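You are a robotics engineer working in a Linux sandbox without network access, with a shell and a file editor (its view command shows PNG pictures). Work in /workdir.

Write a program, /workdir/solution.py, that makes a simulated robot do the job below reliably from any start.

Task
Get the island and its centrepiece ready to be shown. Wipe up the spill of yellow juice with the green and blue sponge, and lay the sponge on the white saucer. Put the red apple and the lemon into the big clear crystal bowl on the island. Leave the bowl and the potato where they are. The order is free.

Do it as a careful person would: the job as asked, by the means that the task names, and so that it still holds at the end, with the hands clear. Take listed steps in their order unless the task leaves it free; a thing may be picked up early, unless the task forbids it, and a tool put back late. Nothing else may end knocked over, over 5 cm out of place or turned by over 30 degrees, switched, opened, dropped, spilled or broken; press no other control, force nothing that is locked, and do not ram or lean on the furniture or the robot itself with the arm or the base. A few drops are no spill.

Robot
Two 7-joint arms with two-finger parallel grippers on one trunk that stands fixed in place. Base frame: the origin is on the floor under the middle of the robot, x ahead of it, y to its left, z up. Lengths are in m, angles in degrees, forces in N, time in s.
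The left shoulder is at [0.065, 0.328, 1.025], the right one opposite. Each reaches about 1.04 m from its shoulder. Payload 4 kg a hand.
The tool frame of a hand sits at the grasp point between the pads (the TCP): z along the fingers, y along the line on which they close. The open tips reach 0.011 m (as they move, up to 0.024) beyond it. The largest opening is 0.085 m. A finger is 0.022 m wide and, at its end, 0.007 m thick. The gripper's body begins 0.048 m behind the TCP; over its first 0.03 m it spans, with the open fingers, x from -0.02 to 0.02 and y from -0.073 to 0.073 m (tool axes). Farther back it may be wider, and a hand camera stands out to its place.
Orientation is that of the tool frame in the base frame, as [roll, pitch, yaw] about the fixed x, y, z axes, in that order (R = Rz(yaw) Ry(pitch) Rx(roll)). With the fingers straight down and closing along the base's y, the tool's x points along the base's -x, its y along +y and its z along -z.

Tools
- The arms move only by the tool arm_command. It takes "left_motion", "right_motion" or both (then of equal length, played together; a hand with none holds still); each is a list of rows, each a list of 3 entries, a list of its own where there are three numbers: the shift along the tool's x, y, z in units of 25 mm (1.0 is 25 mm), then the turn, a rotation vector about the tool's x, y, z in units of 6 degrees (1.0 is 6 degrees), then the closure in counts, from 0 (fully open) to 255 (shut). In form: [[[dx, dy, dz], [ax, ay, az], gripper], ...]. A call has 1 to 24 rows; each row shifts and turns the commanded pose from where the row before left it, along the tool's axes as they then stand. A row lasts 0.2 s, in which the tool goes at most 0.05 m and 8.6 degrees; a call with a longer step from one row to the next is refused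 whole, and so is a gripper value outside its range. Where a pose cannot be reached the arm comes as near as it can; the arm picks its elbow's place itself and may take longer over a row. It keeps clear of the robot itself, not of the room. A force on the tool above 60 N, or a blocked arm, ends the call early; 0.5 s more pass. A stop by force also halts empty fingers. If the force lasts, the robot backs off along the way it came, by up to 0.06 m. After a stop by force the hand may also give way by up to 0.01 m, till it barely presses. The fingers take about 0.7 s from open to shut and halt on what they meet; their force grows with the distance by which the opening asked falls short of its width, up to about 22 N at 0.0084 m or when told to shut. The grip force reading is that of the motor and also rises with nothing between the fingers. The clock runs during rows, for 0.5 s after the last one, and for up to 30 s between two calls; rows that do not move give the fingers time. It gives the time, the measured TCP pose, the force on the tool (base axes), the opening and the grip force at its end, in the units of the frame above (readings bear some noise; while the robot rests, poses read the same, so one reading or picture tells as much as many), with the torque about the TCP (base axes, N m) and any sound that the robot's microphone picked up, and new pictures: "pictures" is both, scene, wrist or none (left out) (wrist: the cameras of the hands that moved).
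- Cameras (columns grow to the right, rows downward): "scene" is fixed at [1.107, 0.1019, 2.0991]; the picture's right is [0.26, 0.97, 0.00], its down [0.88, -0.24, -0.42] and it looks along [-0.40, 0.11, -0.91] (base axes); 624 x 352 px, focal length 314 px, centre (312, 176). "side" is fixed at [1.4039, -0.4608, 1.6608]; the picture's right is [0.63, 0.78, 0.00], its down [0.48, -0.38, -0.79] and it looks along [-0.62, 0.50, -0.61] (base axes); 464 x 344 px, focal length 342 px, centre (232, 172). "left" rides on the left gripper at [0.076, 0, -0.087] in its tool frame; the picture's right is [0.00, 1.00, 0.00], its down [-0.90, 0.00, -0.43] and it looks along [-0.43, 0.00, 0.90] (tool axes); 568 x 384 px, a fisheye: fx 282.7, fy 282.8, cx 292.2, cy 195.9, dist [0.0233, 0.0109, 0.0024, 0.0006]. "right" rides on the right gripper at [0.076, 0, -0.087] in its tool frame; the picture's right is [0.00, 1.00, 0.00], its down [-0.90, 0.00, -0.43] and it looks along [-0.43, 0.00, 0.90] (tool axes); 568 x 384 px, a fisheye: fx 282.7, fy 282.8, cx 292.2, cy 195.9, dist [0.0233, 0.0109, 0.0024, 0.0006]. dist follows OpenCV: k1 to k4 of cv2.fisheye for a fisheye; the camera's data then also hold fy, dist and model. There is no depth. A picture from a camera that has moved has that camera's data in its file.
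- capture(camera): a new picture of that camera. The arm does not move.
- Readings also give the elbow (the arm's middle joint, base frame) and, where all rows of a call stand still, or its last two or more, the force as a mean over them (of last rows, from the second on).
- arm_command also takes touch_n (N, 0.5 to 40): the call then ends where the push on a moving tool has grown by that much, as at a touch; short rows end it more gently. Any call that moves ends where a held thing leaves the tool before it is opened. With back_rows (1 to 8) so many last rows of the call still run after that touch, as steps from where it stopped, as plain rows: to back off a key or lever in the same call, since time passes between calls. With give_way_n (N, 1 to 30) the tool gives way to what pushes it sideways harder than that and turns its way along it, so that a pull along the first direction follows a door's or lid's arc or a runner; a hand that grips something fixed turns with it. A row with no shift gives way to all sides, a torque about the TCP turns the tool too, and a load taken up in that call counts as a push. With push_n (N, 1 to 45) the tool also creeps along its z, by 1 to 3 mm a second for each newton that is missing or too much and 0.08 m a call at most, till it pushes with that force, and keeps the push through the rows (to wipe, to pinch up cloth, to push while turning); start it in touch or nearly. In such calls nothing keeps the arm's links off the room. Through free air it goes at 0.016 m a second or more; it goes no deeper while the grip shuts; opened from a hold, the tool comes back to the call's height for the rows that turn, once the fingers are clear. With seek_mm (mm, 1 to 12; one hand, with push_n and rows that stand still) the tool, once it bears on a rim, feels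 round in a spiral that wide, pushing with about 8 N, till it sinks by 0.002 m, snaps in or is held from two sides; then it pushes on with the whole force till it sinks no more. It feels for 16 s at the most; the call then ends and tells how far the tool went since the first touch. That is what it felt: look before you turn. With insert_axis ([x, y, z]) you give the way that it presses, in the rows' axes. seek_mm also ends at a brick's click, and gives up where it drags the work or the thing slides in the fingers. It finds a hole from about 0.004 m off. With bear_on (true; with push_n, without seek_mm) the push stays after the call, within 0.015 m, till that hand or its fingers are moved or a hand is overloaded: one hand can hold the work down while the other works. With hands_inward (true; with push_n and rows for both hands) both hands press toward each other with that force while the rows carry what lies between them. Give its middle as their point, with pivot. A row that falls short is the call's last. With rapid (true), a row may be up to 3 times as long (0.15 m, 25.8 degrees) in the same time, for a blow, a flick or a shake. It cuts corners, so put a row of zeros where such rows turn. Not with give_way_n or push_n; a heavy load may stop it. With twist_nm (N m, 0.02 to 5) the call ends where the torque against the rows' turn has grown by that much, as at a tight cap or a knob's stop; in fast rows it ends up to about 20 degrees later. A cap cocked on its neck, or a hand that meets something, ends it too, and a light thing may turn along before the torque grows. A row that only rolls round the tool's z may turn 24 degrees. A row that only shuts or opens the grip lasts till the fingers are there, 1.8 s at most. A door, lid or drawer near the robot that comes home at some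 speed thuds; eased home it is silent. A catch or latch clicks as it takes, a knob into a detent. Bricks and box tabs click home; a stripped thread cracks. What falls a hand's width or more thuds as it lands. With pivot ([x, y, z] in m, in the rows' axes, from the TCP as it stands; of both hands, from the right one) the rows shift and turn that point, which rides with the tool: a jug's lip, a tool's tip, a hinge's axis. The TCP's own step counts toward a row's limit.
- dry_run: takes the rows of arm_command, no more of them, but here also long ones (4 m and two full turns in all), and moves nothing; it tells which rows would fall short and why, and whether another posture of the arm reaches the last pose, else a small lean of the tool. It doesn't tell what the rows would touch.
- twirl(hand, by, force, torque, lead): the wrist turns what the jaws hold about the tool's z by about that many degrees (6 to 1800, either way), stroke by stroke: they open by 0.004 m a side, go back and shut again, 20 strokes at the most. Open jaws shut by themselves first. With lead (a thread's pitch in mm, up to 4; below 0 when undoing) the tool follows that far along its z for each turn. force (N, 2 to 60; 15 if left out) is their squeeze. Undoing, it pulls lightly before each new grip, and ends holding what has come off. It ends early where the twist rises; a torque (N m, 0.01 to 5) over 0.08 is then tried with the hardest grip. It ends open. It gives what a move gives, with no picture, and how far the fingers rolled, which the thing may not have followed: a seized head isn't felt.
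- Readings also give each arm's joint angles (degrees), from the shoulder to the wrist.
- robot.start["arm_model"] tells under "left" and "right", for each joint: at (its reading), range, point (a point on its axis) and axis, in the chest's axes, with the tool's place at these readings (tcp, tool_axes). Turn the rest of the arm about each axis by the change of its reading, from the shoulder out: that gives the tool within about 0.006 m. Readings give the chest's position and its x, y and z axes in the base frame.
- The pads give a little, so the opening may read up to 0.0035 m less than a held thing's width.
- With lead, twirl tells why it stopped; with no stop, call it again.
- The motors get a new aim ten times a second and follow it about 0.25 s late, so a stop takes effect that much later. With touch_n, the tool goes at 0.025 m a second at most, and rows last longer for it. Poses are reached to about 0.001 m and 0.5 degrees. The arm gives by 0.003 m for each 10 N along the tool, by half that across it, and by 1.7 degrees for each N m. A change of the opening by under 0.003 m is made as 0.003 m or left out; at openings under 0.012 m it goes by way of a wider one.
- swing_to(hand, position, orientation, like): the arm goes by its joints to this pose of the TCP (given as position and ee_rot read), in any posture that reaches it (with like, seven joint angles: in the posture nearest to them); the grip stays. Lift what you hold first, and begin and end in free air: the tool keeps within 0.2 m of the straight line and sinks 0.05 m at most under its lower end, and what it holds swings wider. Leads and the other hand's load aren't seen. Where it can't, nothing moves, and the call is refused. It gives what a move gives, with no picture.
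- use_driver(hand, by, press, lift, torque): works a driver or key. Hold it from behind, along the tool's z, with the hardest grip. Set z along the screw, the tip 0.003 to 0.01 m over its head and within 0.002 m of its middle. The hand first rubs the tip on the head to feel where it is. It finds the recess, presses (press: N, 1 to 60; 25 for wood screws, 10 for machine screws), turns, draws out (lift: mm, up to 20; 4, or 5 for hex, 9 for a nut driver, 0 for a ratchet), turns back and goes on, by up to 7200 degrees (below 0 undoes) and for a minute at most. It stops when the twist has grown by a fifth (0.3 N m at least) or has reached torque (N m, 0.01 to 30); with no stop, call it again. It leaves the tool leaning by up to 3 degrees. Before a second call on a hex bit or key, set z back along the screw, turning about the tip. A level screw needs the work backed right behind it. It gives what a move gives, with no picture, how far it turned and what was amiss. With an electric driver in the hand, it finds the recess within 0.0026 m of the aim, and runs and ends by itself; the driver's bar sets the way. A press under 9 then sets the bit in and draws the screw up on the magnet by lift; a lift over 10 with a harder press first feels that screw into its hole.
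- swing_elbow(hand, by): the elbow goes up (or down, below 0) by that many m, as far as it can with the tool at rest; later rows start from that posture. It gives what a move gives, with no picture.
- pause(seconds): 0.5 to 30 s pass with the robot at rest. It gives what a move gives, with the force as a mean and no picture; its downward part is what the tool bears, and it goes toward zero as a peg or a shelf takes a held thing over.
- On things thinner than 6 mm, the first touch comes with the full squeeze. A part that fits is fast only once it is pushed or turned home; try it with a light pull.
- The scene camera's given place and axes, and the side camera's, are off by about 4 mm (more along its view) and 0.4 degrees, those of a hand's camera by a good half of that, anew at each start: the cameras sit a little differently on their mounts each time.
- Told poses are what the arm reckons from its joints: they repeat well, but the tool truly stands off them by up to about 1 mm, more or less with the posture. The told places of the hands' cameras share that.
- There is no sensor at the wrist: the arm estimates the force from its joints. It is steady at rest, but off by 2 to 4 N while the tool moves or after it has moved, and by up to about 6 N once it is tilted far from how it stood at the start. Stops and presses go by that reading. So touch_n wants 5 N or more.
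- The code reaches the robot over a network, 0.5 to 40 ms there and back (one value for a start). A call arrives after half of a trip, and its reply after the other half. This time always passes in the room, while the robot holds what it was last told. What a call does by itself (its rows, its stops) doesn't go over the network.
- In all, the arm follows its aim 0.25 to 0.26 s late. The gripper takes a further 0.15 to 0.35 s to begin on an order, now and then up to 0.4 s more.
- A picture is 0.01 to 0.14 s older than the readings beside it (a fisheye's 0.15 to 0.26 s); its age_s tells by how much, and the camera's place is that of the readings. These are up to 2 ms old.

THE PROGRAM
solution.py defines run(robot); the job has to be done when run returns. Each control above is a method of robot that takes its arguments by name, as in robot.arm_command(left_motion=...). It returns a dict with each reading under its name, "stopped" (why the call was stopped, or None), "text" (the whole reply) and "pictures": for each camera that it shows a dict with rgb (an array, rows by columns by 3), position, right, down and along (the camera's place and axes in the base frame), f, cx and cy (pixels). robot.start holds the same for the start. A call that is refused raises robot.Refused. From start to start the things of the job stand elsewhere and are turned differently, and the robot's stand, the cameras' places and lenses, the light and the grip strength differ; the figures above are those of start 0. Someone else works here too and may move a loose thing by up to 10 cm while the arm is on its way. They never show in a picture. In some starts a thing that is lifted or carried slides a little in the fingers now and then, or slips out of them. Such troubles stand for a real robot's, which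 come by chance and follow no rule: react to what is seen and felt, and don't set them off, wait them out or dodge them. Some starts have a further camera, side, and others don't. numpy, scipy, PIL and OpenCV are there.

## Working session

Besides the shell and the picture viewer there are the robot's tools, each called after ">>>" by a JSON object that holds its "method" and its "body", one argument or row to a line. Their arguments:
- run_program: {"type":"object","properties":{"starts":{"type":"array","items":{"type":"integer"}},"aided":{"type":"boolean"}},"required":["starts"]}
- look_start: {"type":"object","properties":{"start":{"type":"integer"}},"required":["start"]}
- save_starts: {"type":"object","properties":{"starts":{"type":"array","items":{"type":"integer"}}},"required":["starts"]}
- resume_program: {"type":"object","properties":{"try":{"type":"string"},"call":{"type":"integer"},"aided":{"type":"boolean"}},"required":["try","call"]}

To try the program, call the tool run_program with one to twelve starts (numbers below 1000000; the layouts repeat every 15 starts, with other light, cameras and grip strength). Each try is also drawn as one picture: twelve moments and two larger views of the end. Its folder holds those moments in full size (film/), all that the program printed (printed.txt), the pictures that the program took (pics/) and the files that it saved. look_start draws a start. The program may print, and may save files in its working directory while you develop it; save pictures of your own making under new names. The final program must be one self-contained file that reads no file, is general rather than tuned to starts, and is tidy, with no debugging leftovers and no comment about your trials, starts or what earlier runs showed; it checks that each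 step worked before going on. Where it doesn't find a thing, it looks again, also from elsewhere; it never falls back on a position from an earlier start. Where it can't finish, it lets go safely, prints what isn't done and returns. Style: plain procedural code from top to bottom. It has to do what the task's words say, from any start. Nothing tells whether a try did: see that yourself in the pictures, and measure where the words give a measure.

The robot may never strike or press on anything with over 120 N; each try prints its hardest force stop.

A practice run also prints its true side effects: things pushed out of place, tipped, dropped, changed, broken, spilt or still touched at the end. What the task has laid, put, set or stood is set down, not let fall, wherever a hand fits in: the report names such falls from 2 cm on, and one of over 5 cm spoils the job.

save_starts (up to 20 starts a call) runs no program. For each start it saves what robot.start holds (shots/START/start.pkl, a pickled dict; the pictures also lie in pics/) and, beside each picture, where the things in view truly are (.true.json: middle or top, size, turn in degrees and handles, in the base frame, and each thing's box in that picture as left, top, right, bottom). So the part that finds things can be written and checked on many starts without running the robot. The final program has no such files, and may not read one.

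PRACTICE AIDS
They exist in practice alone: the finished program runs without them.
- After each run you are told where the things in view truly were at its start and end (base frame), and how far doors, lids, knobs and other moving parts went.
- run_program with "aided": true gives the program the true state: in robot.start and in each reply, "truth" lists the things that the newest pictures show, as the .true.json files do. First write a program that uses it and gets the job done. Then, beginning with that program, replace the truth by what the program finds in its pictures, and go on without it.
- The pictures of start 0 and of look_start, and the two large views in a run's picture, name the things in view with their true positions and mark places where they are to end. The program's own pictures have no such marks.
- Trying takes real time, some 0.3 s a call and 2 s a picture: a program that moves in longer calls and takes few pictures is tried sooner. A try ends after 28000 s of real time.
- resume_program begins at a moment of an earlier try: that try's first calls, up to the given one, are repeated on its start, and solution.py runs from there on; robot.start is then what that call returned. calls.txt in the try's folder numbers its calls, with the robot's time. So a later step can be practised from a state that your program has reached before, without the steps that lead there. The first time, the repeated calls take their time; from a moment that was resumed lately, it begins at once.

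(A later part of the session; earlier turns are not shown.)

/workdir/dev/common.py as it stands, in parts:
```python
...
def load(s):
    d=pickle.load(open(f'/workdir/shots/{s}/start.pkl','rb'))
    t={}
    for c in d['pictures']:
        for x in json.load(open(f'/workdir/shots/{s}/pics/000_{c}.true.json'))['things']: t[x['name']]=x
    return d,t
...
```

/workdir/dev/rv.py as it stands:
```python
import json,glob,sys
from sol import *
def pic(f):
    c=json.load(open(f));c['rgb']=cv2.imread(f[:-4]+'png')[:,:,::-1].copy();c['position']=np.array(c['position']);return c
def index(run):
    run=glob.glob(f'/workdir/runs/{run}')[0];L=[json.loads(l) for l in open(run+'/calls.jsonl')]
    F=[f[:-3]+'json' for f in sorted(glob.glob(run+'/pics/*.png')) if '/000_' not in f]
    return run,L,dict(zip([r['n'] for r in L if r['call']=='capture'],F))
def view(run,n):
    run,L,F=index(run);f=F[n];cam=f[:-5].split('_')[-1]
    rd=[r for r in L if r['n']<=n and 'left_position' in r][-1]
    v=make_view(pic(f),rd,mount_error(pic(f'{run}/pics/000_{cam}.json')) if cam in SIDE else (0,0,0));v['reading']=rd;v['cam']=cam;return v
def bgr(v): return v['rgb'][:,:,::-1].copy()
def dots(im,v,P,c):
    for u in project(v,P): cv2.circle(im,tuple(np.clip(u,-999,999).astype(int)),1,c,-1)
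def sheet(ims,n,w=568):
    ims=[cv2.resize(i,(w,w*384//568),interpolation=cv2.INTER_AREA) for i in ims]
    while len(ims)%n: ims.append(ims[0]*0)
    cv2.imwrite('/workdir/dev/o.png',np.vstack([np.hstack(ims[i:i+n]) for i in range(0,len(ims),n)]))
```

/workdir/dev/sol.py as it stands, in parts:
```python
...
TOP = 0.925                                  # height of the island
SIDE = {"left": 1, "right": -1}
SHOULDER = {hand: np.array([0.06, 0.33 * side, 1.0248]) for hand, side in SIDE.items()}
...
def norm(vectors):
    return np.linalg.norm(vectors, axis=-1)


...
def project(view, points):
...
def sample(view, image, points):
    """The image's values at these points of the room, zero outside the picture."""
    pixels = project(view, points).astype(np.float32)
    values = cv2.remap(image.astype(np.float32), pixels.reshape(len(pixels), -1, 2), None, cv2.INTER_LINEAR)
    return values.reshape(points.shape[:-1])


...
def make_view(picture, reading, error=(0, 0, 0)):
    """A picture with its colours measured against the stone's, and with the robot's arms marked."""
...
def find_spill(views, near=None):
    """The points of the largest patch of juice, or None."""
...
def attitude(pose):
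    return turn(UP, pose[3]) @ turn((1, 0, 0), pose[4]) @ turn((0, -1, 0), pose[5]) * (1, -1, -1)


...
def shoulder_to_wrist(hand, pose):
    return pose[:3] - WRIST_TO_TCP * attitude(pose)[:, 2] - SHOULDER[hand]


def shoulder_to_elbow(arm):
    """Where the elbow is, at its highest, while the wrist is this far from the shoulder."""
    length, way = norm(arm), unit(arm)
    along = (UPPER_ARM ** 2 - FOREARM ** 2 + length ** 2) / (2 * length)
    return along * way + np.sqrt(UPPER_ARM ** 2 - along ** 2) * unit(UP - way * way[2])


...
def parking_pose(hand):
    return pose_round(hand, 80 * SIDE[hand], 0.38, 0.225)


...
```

```bash
cd /workdir/dev; cat > spillchk.py <<'EOF'
from rv import *
def parked():
    r={}
    for h in SIDE:
        p=parking_pose(h); r[h+'_position']=p[:3]; r[h+'_ee_rot']=Rotation.from_matrix(attitude(p)).as_euler('xyz',degrees=True)
        r[h+'_elbow']=SHOULDER[h]+shoulder_to_elbow(shoulder_to_wrist(h,p))
    return r
def top(v,c,r=0.11,n=210):
    g=np.linspace(r,-r,n); P=np.stack(np.meshgrid(c[0]+g,c[1]+g,indexing='ij')+(np.full((n,n),TOP),),-1) if isinstance(np.meshgrid(g,g),tuple) else np.stack(list(np.meshgrid(c[0]+g,c[1]+g,indexing='ij'))+[np.full((n,n),TOP)],-1)
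    return np.dstack([sample(v,v['rgb'][...,k],P) for k in (2,1,0)]).astype(np.uint8)
rows=[]
for run in sorted(glob.glob('/workdir/runs/'+sys.argv[1])):
    F=sorted(glob.glob(run+'/pics/*.json'))
    sc=[f for f in F if 'scene' in f and '/000_' not in f]
    v=make_view(pic(sc[0]),parked()); sp=find_spill([v]); c=sp['place']
    end=find_spill([make_view(pic(sc[-1]),parked())])
    H=[]
    for f in F:
        if ('left' in f or 'right' in f) and '/000_' not in f:
            p=pic(f); p['axes']=np.array([p['right'],p['down'],p['along']])
            t=c-p['position']; u=project(p,c)
            if 0.2<norm(t)<0.36 and abs(u[0]-292)<25 and 20<u[1]<130: H.append((f,p))
    print(run[-12:],c.round(3),len(sp['points']),'end:',None if end is None else (end['place'].round(3),len(end['points'])),[f[-15:-5] for f,_ in H])
    ims=[top(p,c) for _,p in (H[-2:] if len(H)>1 else H*2)] if H else [np.zeros((210,210,3),np.uint8)]*2
    cv2.putText(ims[0],run.split('start')[-1],(3,15),0,.55,(0,0,255),2)
    rows.append(np.hstack(ims+[np.zeros((210,6,3),np.uint8)]))
while len(rows)%3: rows.append(rows[0]*0)
cv2.imwrite('o.png',np.vstack([np.hstack(rows[i:i+3]) for i in range(0,len(rows),3)]))
EOF
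python spillchk.py '019_*'
```

```text
019_start300 [0.561 0.004 0.925] 333 end: None ['/076_right', '/085_right']
019_start301 [0.433 0.142 0.925] 213 end: None ['/078_right', '/089_right']
019_start302 [0.44  0.136 0.925] 319 end: None ['s/072_left', 's/080_left']
019_start303 [ 0.403 -0.406  0.925] 327 end: None ['/073_right', '/082_right']
019_start304 [ 0.406 -0.403  0.925] 294 end: None ['/072_right', '/081_right']
019_start305 [ 0.562 -0.007  0.925] 306 end: None ['/065_right', '/067_right', '/074_right', '/083_right']
019_start306 [0.434 0.143 0.925] 347 end: None ['s/072_left', 's/081_left']
019_start307 [0.445 0.14  0.925] 327 end: None ['/074_right', '/085_right']
019_start308 [ 0.377 -0.391  0.925] 354 end: None ['/080_right', '/088_right']
019_start309 [ 0.57  -0.012  0.925] 321 end: None ['/077_right', '/086_right']
019_start310 [ 0.388 -0.388  0.925] 315 end: None ['/074_right', '/083_right']
019_start311 [0.442 0.144 0.925] 328 end: None ['s/075_left', 's/084_left']
```

View /workdir/dev/o.png

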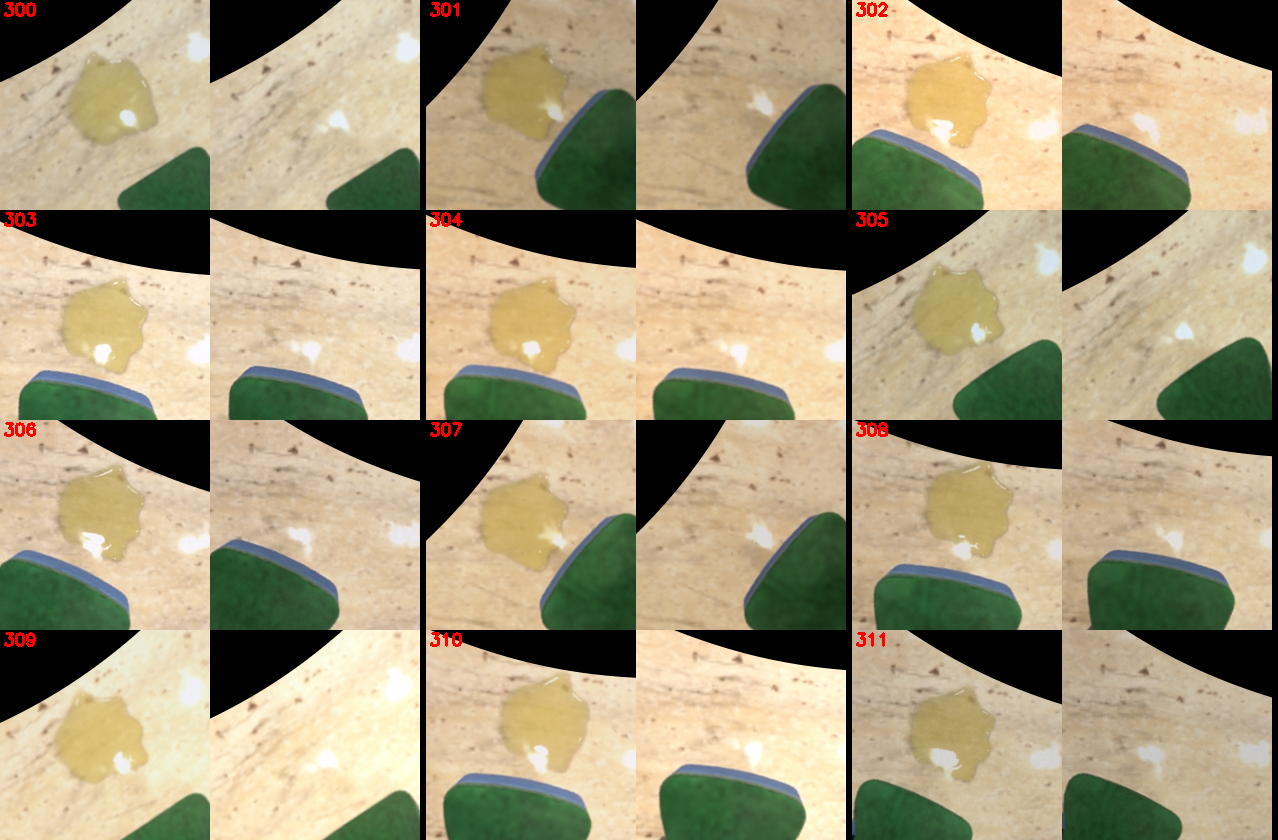

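>>> {"method": "run_program", "body": {
  "starts": [312,313,314,5016,7427,12348,23459,34567,45681,156789,678905,890113]
}}

```text
start 312: the program ran to its end; ended at 173 s after 72 calls; force stops 0; side effects: none; picture: runs/020_start312/film.png
truly, at the start (base frame, m): sponge middle [0.607, -0.446, 0.941]; saucer middle [0.396, -0.787, 0.935], turned -80.0 degrees; apple middle [0.415, -0.097, 0.958], turned 104.0 degrees; crystal bowl middle [0.95, -0.37, 1.07], turned 169.0 degrees; lemon middle [0.598, -0.17, 0.953], turned -166.0 degrees
truly, at the end (base frame, m): sponge middle [0.395, -0.786, 0.952]; saucer middle [0.396, -0.787, 0.935], turned -80.0 degrees; apple middle [0.963, -0.328, 1.003], turned 33.0 degrees; crystal bowl middle [0.95, -0.37, 1.07], turned 169.0 degrees; lemon middle [0.992, -0.389, 0.99], turned -172.0 degrees
The island is ready.

start 313: the program ran to its end; ended at 202 s after 79 calls; force stops 0; side effects: none; picture: runs/020_start313/film.png
truly, at the start (base frame, m): sponge middle [0.484, -0.158, 0.941]; saucer middle [0.766, -0.422, 0.935], turned 35.0 degrees; apple middle [0.418, 0.107, 0.958], turned 32.0 degrees; crystal bowl middle [0.933, 0.41, 1.07], turned -146.0 degrees; lemon middle [0.287, 0.129, 0.953], turned -58.0 degrees
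truly, at the end (base frame, m): sponge middle [0.763, -0.422, 0.952]; saucer middle [0.766, -0.422, 0.935], turned 35.0 degrees; apple middle [0.899, 0.429, 0.998], turned 95.0 degrees; crystal bowl middle [0.934, 0.411, 1.07], turned -146.0 degrees; lemon middle [0.969, 0.431, 0.99], turned 36.0 degrees
The island is ready.

start 314: the program ran to its end; ended at 180 s after 74 calls; force stops 0; side effects: none; picture: runs/020_start314/film.png
truly, at the start (base frame, m): sponge middle [0.271, -0.506, 0.941]; saucer middle [0.23, -0.709, 0.935], turned 92.0 degrees; apple middle [0.51, -0.084, 0.958], turned 119.0 degrees; crystal bowl middle [0.95, -0.37, 1.07], turned 169.0 degrees; lemon middle [0.234, -0.199, 0.953], turned 107.0 degrees; potato middle [0.527, -0.64, 0.951], turned -180.0 degrees
truly, at the end (base frame, m): sponge middle [0.232, -0.709, 0.952]; saucer middle [0.23, -0.709, 0.935], turned 92.0 degrees; apple middle [0.929, -0.408, 1.003], turned 81.0 degrees; crystal bowl middle [0.95, -0.37, 1.07], turned 169.0 degrees; lemon middle [0.991, -0.371, 0.989], turned -31.0 degrees
The island is ready.

start 5016: the program ran to its end; ended at 182 s after 73 calls; force stops 0; side effects: none; picture: runs/020_start5016/film.png
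truly, at the start (base frame, m): sponge middle [0.533, -0.08, 0.941]; saucer middle [0.366, -0.168, 0.935], turned 11.0 degrees; apple middle [0.566, 0.495, 0.958], turned 170.0 degrees; crystal bowl middle [1.0, 0.18, 1.07], turned 169.0 degrees; lemon middle [0.595, 0.314, 0.953], turned 104.0 degrees; potato middle [0.65, -0.147, 0.951], turned -180.0 degrees
truly, at the end (base frame, m): sponge middle [0.367, -0.167, 0.952]; saucer middle [0.366, -0.168, 0.935], turned 11.0 degrees; apple middle [0.999, 0.14, 0.996], turned 84.0 degrees; crystal bowl middle [1.0, 0.18, 1.07], turned 169.0 degrees; lemon middle [1.043, 0.201, 0.992], turned 166.0 degrees
The island is ready.

start 7427: the program ran to its end; ended at 193 s after 77 calls; force stops 0; side effects: none; picture: runs/020_start7427/film.png
truly, at the start (base frame, m): sponge middle [0.3, 0.223, 0.941]; saucer middle [0.399, -0.068, 0.935], turned -78.0 degrees; apple middle [0.456, 0.511, 0.958], turned 158.0 degrees; crystal bowl middle [1.0, 0.18, 1.07], turned 169.0 degrees; lemon middle [0.351, 0.401, 0.953], turned -113.0 degrees; potato middle [0.567, -0.09, 0.951], turned -180.0 degrees
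truly, at the end (base frame, m): sponge middle [0.399, -0.069, 0.952]; saucer middle [0.399, -0.068, 0.935], turned -78.0 degrees; apple middle [1.004, 0.14, 0.998], turned 56.0 degrees; crystal bowl middle [1.0, 0.18, 1.07], turned 169.0 degrees; lemon middle [1.044, 0.194, 0.991], turned 138.0 degrees
The island is ready.

start 12348: the program ran to its end; ended at 178 s after 72 calls; force stops 0; side effects: none; picture: runs/020_start12348/film.png
truly, at the start (base frame, m): sponge middle [0.501, -0.518, 0.941]; saucer middle [0.325, -0.739, 0.935], turned -162.0 degrees; apple middle [0.267, -0.195, 0.958], turned -64.0 degrees; crystal bowl middle [0.95, -0.37, 1.07], turned 169.0 degrees; lemon middle [0.574, -0.046, 0.953], turned -138.0 degrees; potato middle [0.563, -0.64, 0.951], turned -180.0 degrees
truly, at the end (base frame, m): sponge middle [0.325, -0.737, 0.952]; saucer middle [0.325, -0.739, 0.935], turned -162.0 degrees; apple middle [0.959, -0.334, 0.994], turned -164.0 degrees; crystal bowl middle [0.95, -0.37, 1.07], turned 169.0 degrees; lemon middle [0.99, -0.393, 0.99], turned -165.0 degrees
The island is ready.

start 23459: the program ran to its end; ended at 183 s after 74 calls; force stops 0; side effects: none; picture: runs/020_start23459/film.png
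truly, at the start (base frame, m): sponge middle [0.271, -0.506, 0.941]; saucer middle [0.23, -0.709, 0.935], turned 92.0 degrees; apple middle [0.51, -0.084, 0.958], turned 119.0 degrees; crystal bowl middle [0.95, -0.37, 1.07], turned 169.0 degrees; lemon middle [0.234, -0.199, 0.953], turned 107.0 degrees; potato middle [0.527, -0.64, 0.951], turned -180.0 degrees
truly, at the end (base frame, m): sponge middle [0.232, -0.706, 0.952]; saucer middle [0.23, -0.709, 0.935], turned 91.0 degrees; apple middle [0.919, -0.39, 0.998], turned 57.0 degrees; crystal bowl middle [0.95, -0.37, 1.07], turned 169.0 degrees; lemon middle [0.991, -0.369, 0.99], turned -26.0 degrees
The island is ready.

start 34567: the program ran to its end; ended at 196 s after 78 calls; force stops 0; side effects: none; picture: runs/020_start34567/film.png
truly, at the start (base frame, m): sponge middle [0.441, -0.109, 0.941]; saucer middle [0.674, -0.287, 0.935], turned -29.0 degrees; apple middle [0.642, 0.28, 0.958], turned 4.0 degrees; crystal bowl middle [1.0, 0.18, 1.07], turned 169.0 degrees; lemon middle [0.416, 0.323, 0.953], turned -149.0 degrees
truly, at the end (base frame, m): sponge middle [0.674, -0.285, 0.952]; saucer middle [0.674, -0.287, 0.935], turned -29.0 degrees; apple middle [0.989, 0.151, 0.996], turned 85.0 degrees; crystal bowl middle [1.0, 0.18, 1.07], turned 169.0 degrees; lemon middle [1.043, 0.2, 0.991], turned 161.0 degrees
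The island is ready.

start 45681: the program ran to its end; ended at 192 s after 78 calls; force stops 0; side effects: none; picture: runs/020_start45681/film.png
truly, at the start (base frame, m): sponge middle [0.533, -0.08, 0.941]; saucer middle [0.366, -0.168, 0.935], turned 11.0 degrees; apple middle [0.566, 0.495, 0.958], turned 170.0 degrees; crystal bowl middle [1.0, 0.18, 1.07], turned 169.0 degrees; lemon middle [0.595, 0.314, 0.953], turned 104.0 degrees; potato middle [0.65, -0.147, 0.951], turned -180.0 degrees
truly, at the end (base frame, m): sponge middle [0.365, -0.168, 0.952]; saucer middle [0.366, -0.168, 0.935], turned 11.0 degrees; apple middle [0.993, 0.14, 0.997], turned 93.0 degrees; crystal bowl middle [1.0, 0.18, 1.07], turned 169.0 degrees; lemon middle [1.042, 0.199, 0.99], turned 156.0 degrees
The island is ready.

start 156789: the program ran to its end; ended at 206 s after 78 calls; force stops 0; side effects: none; picture: runs/020_start156789/film.png
truly, at the start (base frame, m): sponge middle [0.857, -0.049, 0.941]; saucer middle [1.007, -0.153, 0.935], turned 102.0 degrees; apple middle [0.298, 0.161, 0.958], turned 92.0 degrees; crystal bowl middle [0.933, 0.41, 1.07], turned -146.0 degrees; lemon middle [0.577, 0.378, 0.953], turned 95.0 degrees
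truly, at the end (base frame, m): sponge middle [1.001, -0.152, 0.952]; saucer middle [1.007, -0.153, 0.935], turned 102.0 degrees; apple middle [0.907, 0.404, 0.998], turned 115.0 degrees; crystal bowl middle [0.933, 0.41, 1.07], turned -146.0 degrees; lemon middle [0.974, 0.426, 0.991], turned -148.0 degrees
The island is ready.

start 678905: the program ran to its end; ended at 197 s after 76 calls; force stops 0; side effects: none; picture: runs/020_start678905/film.png
truly, at the start (base frame, m): sponge middle [0.491, -0.107, 0.941]; saucer middle [0.82, -0.346, 0.935], turned 71.0 degrees; apple middle [0.416, 0.033, 0.958], turned -72.0 degrees; crystal bowl middle [0.933, 0.41, 1.07], turned -146.0 degrees; lemon middle [0.478, 0.165, 0.953], turned -32.0 degrees
truly, at the end (base frame, m): sponge middle [0.819, -0.349, 0.952]; saucer middle [0.82, -0.346, 0.935], turned 71.0 degrees; apple middle [0.901, 0.421, 0.997], turned -24.0 degrees; crystal bowl middle [0.933, 0.41, 1.07], turned -146.0 degrees; lemon middle [0.968, 0.43, 0.989], turned 31.0 degrees
The island is ready.

start 890113: the program ran to its end; ended at 200 s after 78 calls; force stops 0; side effects: none; picture: runs/020_start890113/film.png
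truly, at the start (base frame, m): sponge middle [0.484, -0.158, 0.941]; saucer middle [0.766, -0.422, 0.935], turned 35.0 degrees; apple middle [0.418, 0.107, 0.958], turned 32.0 degrees; crystal bowl middle [0.933, 0.41, 1.07], turned -146.0 degrees; lemon middle [0.287, 0.129, 0.953], turned -58.0 degrees
truly, at the end (base frame, m): sponge middle [0.766, -0.423, 0.952]; saucer middle [0.766, -0.422, 0.935], turned 35.0 degrees; apple middle [0.897, 0.428, 0.998], turned 92.0 degrees; crystal bowl middle [0.933, 0.41, 1.07], turned -146.0 degrees; lemon middle [0.969, 0.425, 0.989], turned 38.0 degrees
The island is ready.
```

```bash
cd /workdir/dev; python spillchk.py '020_*'; cp o.png spill2.png
python - <<'EOF'
import glob,cv2,numpy as np
ims=[]
for run in sorted(glob.glob('/workdir/runs/019_*'))+sorted(glob.glob('/workdir/runs/020_*')):
    sc=sorted(f for f in glob.glob(run+'/pics/*scene.png') if '/000_' not in f)
    hand=[f for f in glob.glob(run+'/pics/*.png') if '/000_' not in f and ('left' in f or 'right' in f)]
    print(run.split('/')[-1],'scene pics',len(sc),'hand pics',len(hand),repr(open(run+'/printed.txt').read()))
    im=cv2.imread(sc[-1])[:, 60:564]
    im=cv2.resize(im,(400,280),interpolation=cv2.INTER_AREA)
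    cv2.putText(im,run.split('start')[-1],(3,272),0,.6,(0,0,255),2); ims.append(im)
cv2.imwrite('ends.png',np.vstack([np.hstack(ims[i:i+4]) for i in range(0,24,4)]))
EOF
cd /workdir; for r in runs/019_* runs/020_*; do cmp -s $r/solution.py solution.py || echo differs $r; done; echo checked
```

```text
0_start12348 [ 0.378 -0.401  0.925] 357 end: None ['/072_right', '/081_right']
_start156789 [ 0.558 -0.01   0.925] 356 end: None ['/077_right', '/086_right']
0_start23459 [ 0.392 -0.412  0.925] 326 end: None ['/075_right', '/083_right']
020_start312 [ 0.405 -0.395  0.925] 346 end: None ['/073_right', '/082_right']
020_start313 [ 0.563 -0.004  0.925] 345 end: None ['/078_right', '/087_right']
020_start314 [ 0.395 -0.393  0.925] 301 end: None ['/074_right', '/083_right']
0_start34567 [0.447 0.142 0.925] 303 end: None ['/075_right', '/086_right']
0_start45681 [0.444 0.143 0.925] 358 end: None ['/078_right', '/087_right']
20_start5016 [0.451 0.134 0.925] 328 end: None ['s/072_left', 's/081_left']
_start678905 [ 0.563 -0.011  0.925] 342 end: None ['/067_right', '/069_right', '/076_right', '/085_right']
20_start7427 [0.44  0.141 0.925] 277 end: None ['/076_right', '/084_right']
_start890113 [0.557 0.006 0.925] 346 end: None ['/079_right', '/088_right']
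019_start300 scene pics 4 hand pics 20 'The island is ready.\n'
019_start301 scene pics 4 hand pics 20 'The island is ready.\n'
019_start302 scene pics 4 hand pics 20 'The island is ready.\n'
019_start303 scene pics 4 hand pics 20 'The island is ready.\n'
019_start304 scene pics 4 hand pics 20 'The island is ready.\n'
019_start305 scene pics 4 hand pics 20 'The island is ready.\n'
019_start306 scene pics 4 hand pics 20 'The island is ready.\n'
019_start307 scene pics 4 hand pics 20 'The island is ready.\n'
019_start308 scene pics 5 hand pics 25 'The island is ready.\n'
019_start309 scene pics 4 hand pics 20 'The island is ready.\n'
019_start310 scene pics 4 hand pics 21 'The island is ready.\n'
019_start311 scene pics 4 hand pics 20 'The island is ready.\n'
020_start12348 scene pics 4 hand pics 20 'The island is ready.\n'
020_start156789 scene pics 4 hand pics 20 'The island is ready.\n'
020_start23459 scene pics 4 hand pics 20 'The island is ready.\n'
020_start312 scene pics 4 hand pics 20 'The island is ready.\n'
020_start313 scene pics 4 hand pics 20 'The island is ready.\n'
020_start314 scene pics 4 hand pics 20 'The island is ready.\n'
020_start34567 scene pics 4 hand pics 20 'The island is ready.\n'
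020_start45681 scene pics 4 hand pics 20 'The island is ready.\n'
020_start5016 scene pics 4 hand pics 20 'The island is ready.\n'
020_start678905 scene pics 4 hand pics 20 'The island is ready.\n'
020_start7427 scene pics 4 hand pics 20 'The island is ready.\n'
020_start890113 scene pics 4 hand pics 20 'The island is ready.\n'
checked
```

View /workdir/dev/spill2.png

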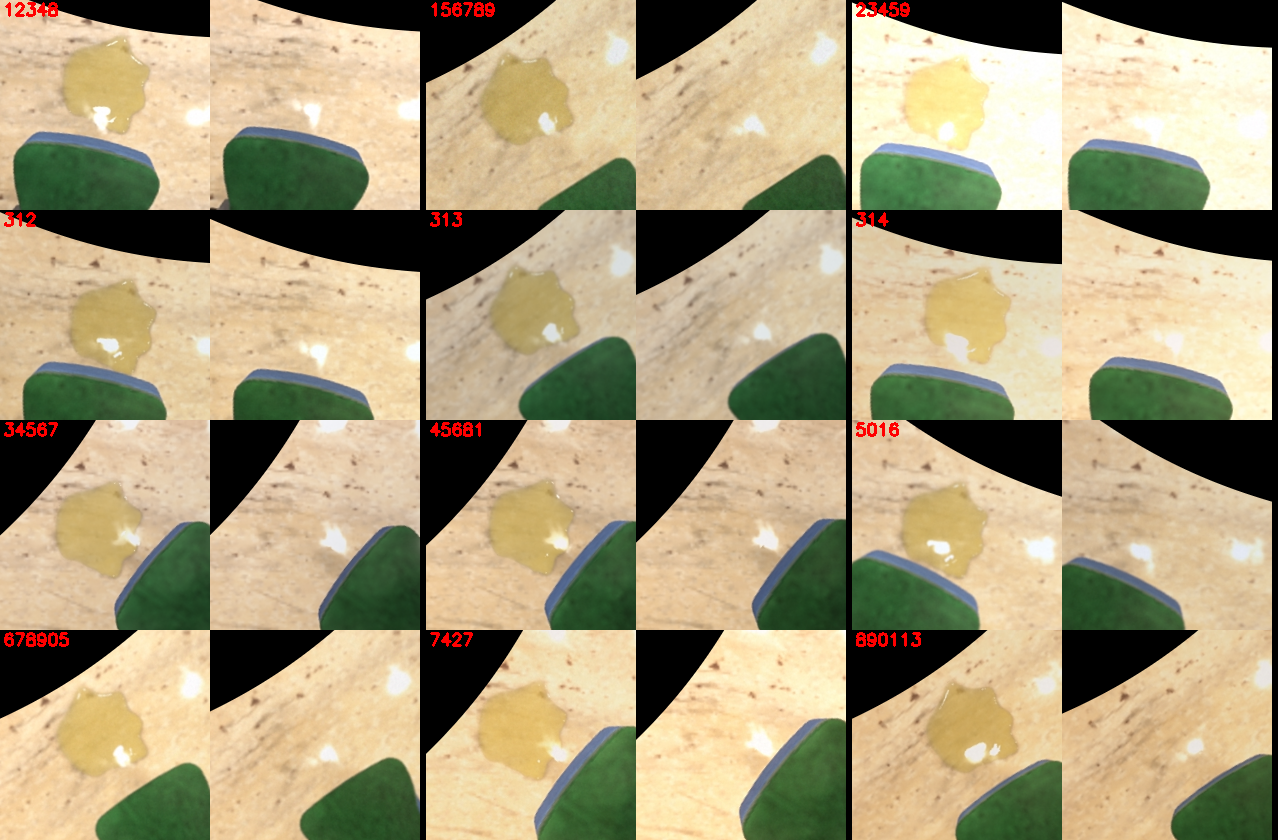

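View /workdir/dev/ends.png

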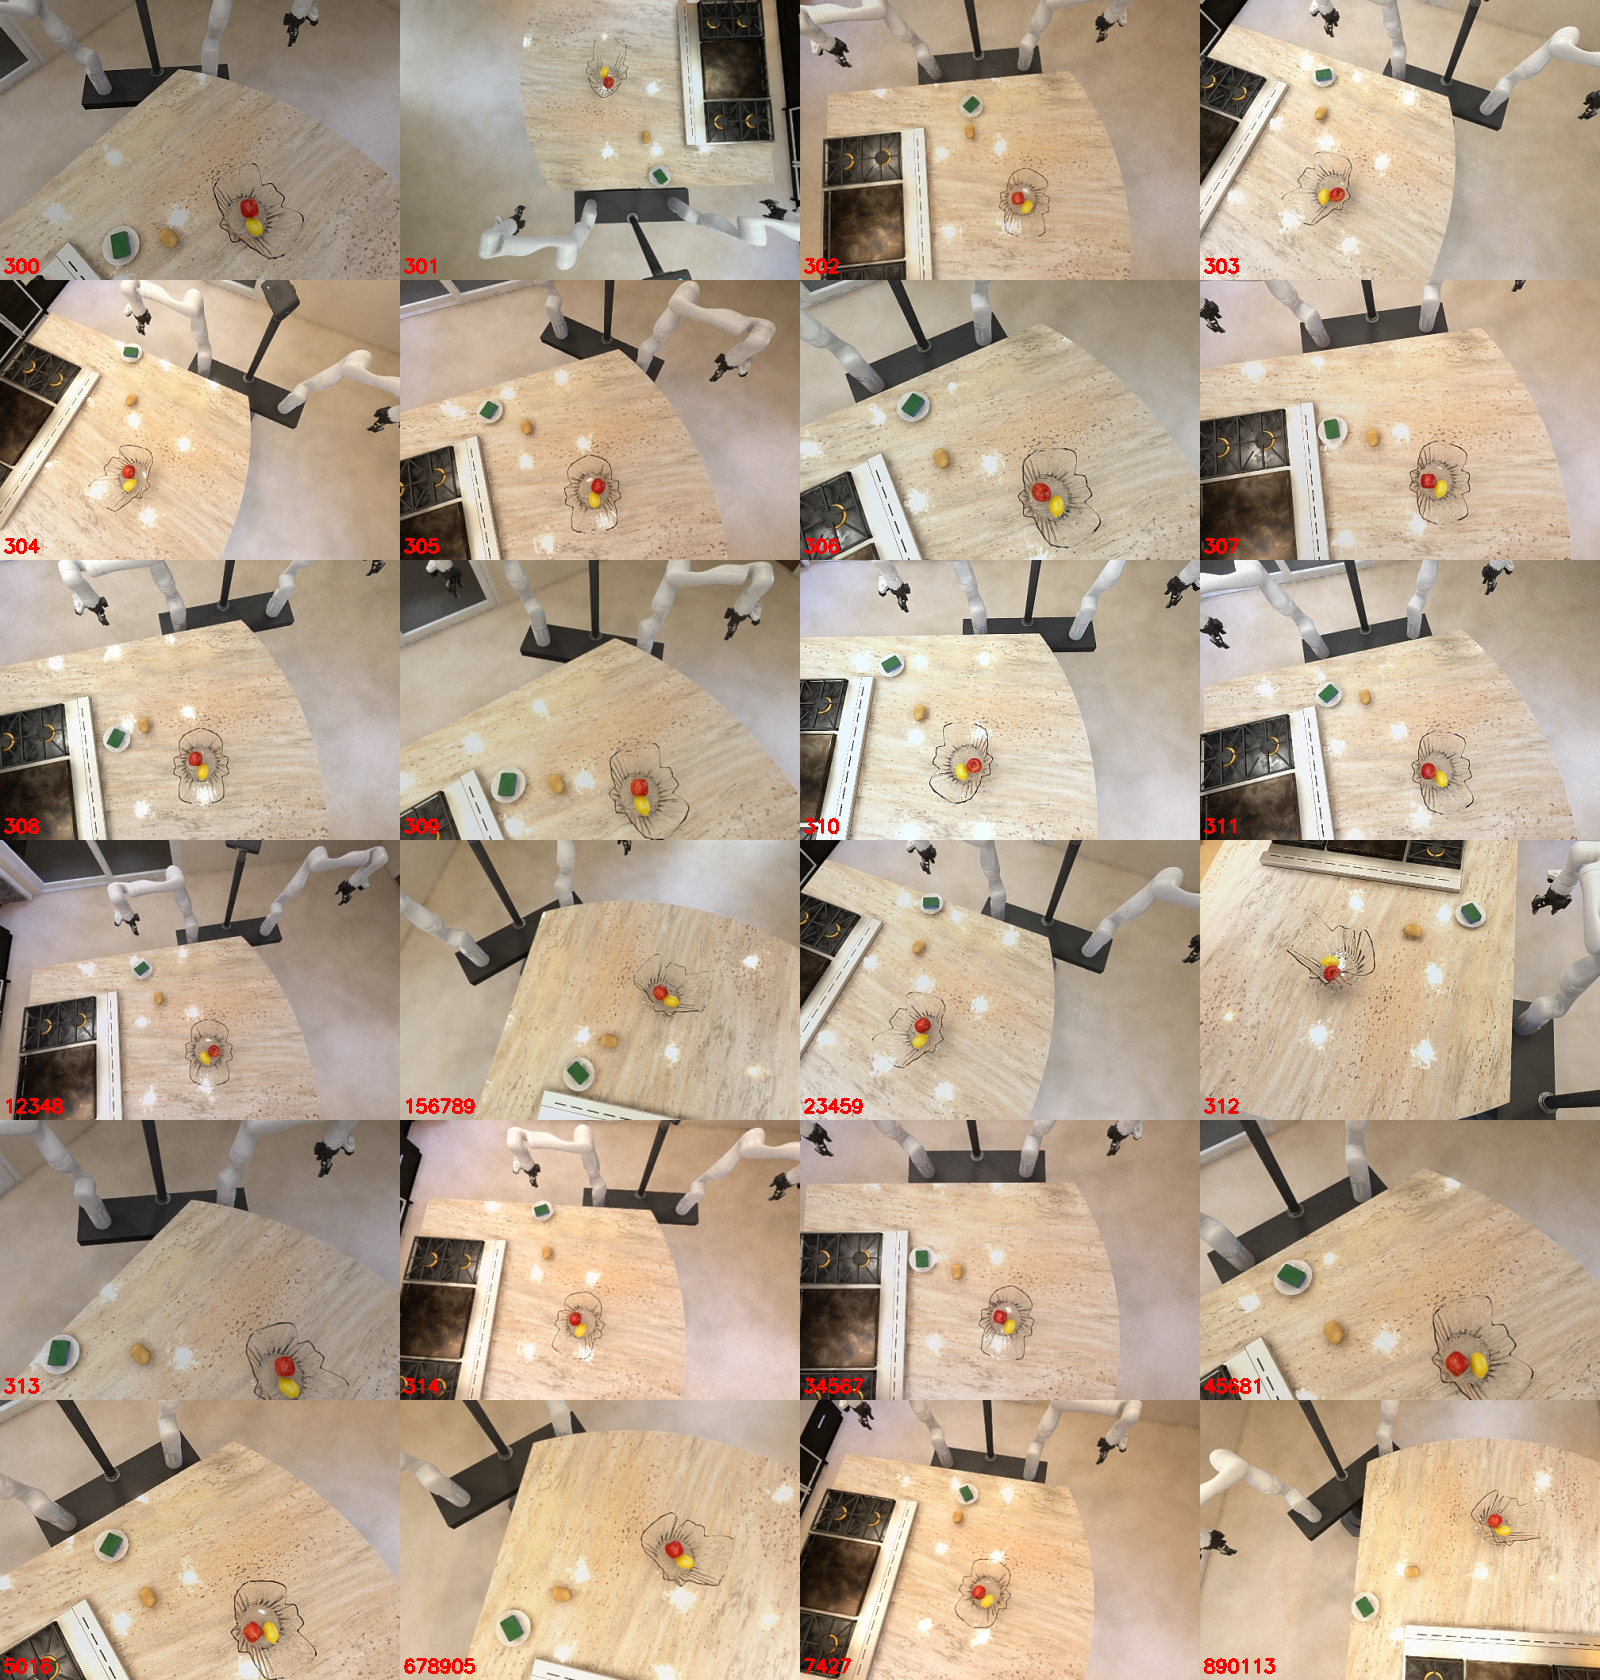

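```bash
cd /workdir/dev; python - <<'EOF'
from rv import *
F=[f for f in sorted(glob.glob('/workdir/runs/019_start310/pics/*.png')) if '/000_' not in f and ('left' in f or 'right' in f)]
ims=[]
for f in F:
    im=cv2.imread(f); cv2.putText(im,f[-13:-4],(30,30),0,1,(0,0,255),2); ims.append(im)
    print(f[-13:],json.load(open(f[:-3]+'json'))['position'])
sheet(ims,6,270)
EOF
paste -sd' ' ../runs/019_start310/calls.txt | fold -w 200
```

```text
009_right.png [0.5424, -0.2565, 1.1419]
011_right.png [0.5471, -0.2641, 1.0933]
014_right.png [0.5484, -0.2668, 1.0432]
020_right.png [0.6485, -0.3509, 1.347]
023_right.png [0.9074, -0.3588, 1.3463]
030_right.png [0.9088, -0.3597, 1.3475]
035_right.png [0.4637, -0.1384, 1.1469]
038_right.png [0.4596, -0.1342, 1.0971]
040_right.png [0.464, -0.1433, 1.0469]
048_right.png [0.6528, -0.3594, 1.3473]
051_right.png [0.8809, -0.3875, 1.3313]
058_right.png [0.8798, -0.3876, 1.331]
062_right.png [0.384, -0.6446, 1.1431]
064_right.png [0.3969, -0.6623, 1.1439]
066_right.png [0.3951, -0.6628, 1.0941]
069_right.png [0.397, -0.6629, 1.0444]
074_right.png [0.351, -0.3883, 1.1745]
083_right.png [0.3601, -0.3947, 1.1739]
085_right.png [0.3573, -0.7981, 1.1752]
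087_right.png [0.4249, -0.8968, 1.1247]
092_right.png [0.4265, -0.8948, 1.1746]
1 8.3 s swing_to 2 14.6 s swing_to 3 14.6 s capture 4 14.7 s capture 5 22.9 s arm_command 6 22.9 s capture 7 26.6 s arm_command 8 26.6 s capture 9 30.0 s arm_command 10 30.0 s capture 11 31.8 s arm_co
mmand 12 33.5 s arm_command 13 37.2 s arm_command 14 37.3 s capture 15 39.1 s capture 16 43.6 s arm_command 17 43.6 s capture 18 45.5 s arm_command 19 56.2 s arm_command 20 57.5 s arm_command 21 62.8 
s arm_command 22 62.8 s capture 23 65.8 s arm_command 24 68.1 s arm_command 25 72.0 s arm_command 26 72.0 s capture 27 75.6 s arm_command 28 75.6 s capture 29 79.2 s arm_command 30 79.2 s capture 31 8
0.7 s arm_command 32 82.0 s arm_command 33 83.8 s arm_command 34 88.5 s arm_command 35 88.5 s capture 36 90.0 s capture 37 94.4 s arm_command 38 94.4 s capture 39 96.3 s arm_command 40 106.2 s arm_com
mand 41 107.7 s arm_command 42 112.7 s arm_command 43 112.7 s capture 44 115.6 s arm_command 45 119.8 s arm_command 46 119.9 s capture 47 121.8 s arm_command 48 121.9 s capture 49 125.0 s arm_command 
50 125.0 s capture 51 128.2 s arm_command 52 128.2 s capture 53 130.0 s arm_command 54 131.8 s arm_command 55 135.5 s arm_command 56 135.5 s capture 57 138.9 s arm_command 58 140.8 s arm_command 59 14
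6.1 s arm_command 60 149.7 s arm_command 61 151.0 s arm_command 62 154.1 s arm_command 63 154.1 s capture 64 158.7 s arm_command 65 158.8 s capture 66 161.5 s arm_command 67 161.5 s capture 68 166.1 s
 arm_command 69 167.7 s arm_command 70 170.0 s arm_command 71 170.0 s capture 72 173.3 s arm_command 73 173.4 s capture 74 173.4 s capture
```

View /workdir/dev/o.png

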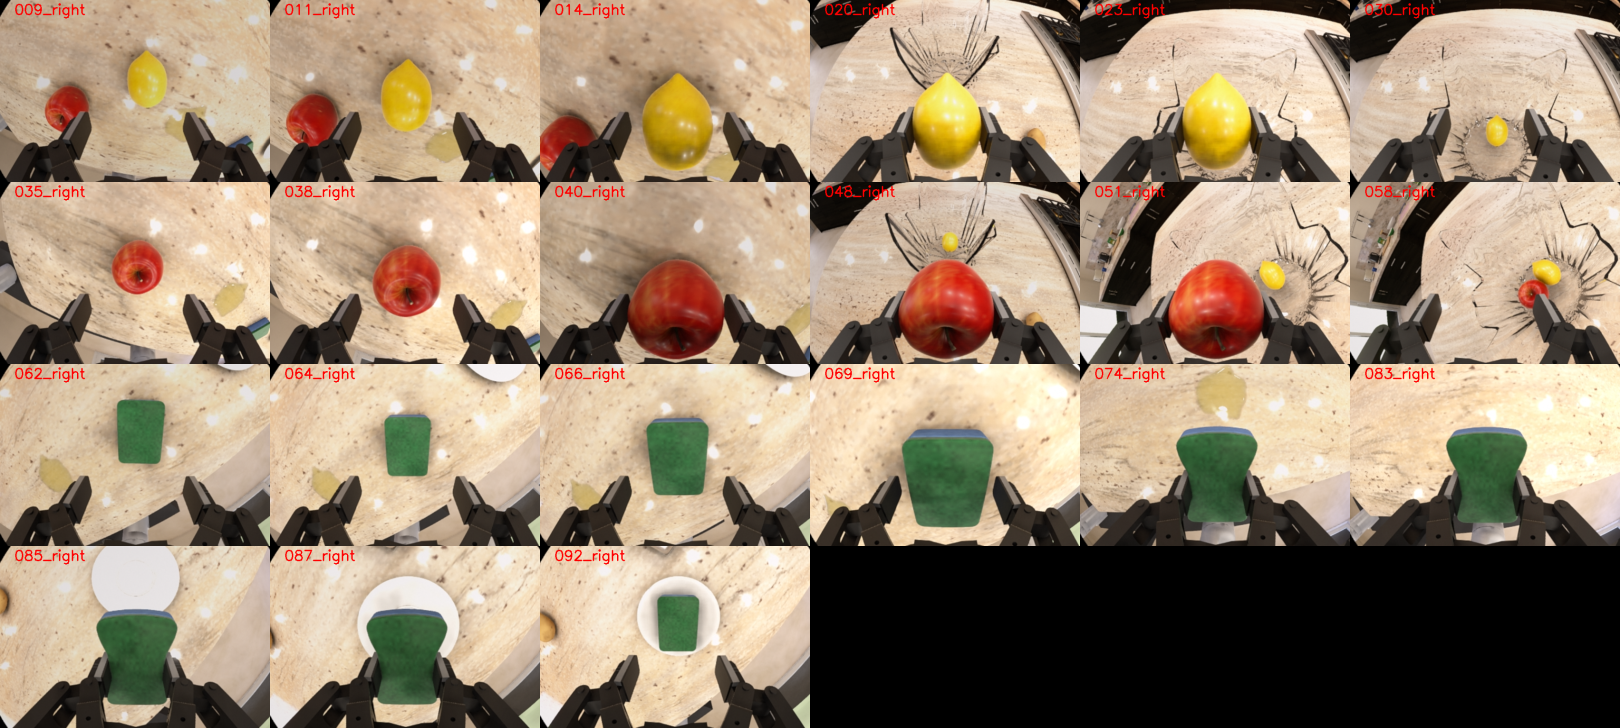

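```bash
cd /workdir; cmp solution.py runs/020_start890113/solution.py && echo "same as tested"; grep -nE "^import|^from|print\(" solution.py; grep -ciE "truth|imwrite|pickle|debug|open\(" solution.py
```

```text
same as tested
5:import itertools
7:import cv2
8:import numpy as np
9:from scipy import ndimage
10:from scipy.optimize import least_squares, minimize
11:from scipy.spatial import cKDTree
12:from scipy.spatial.transform import Rotation
566:        print(f"The {hand} arm keeps its posture: {refusal}")
1023:            print(f"A move with the {name} was refused: {refusal}")
1037:    print("Not done: " + "; ".join(undone) + "." if undone else "The island is ready.")
0
```

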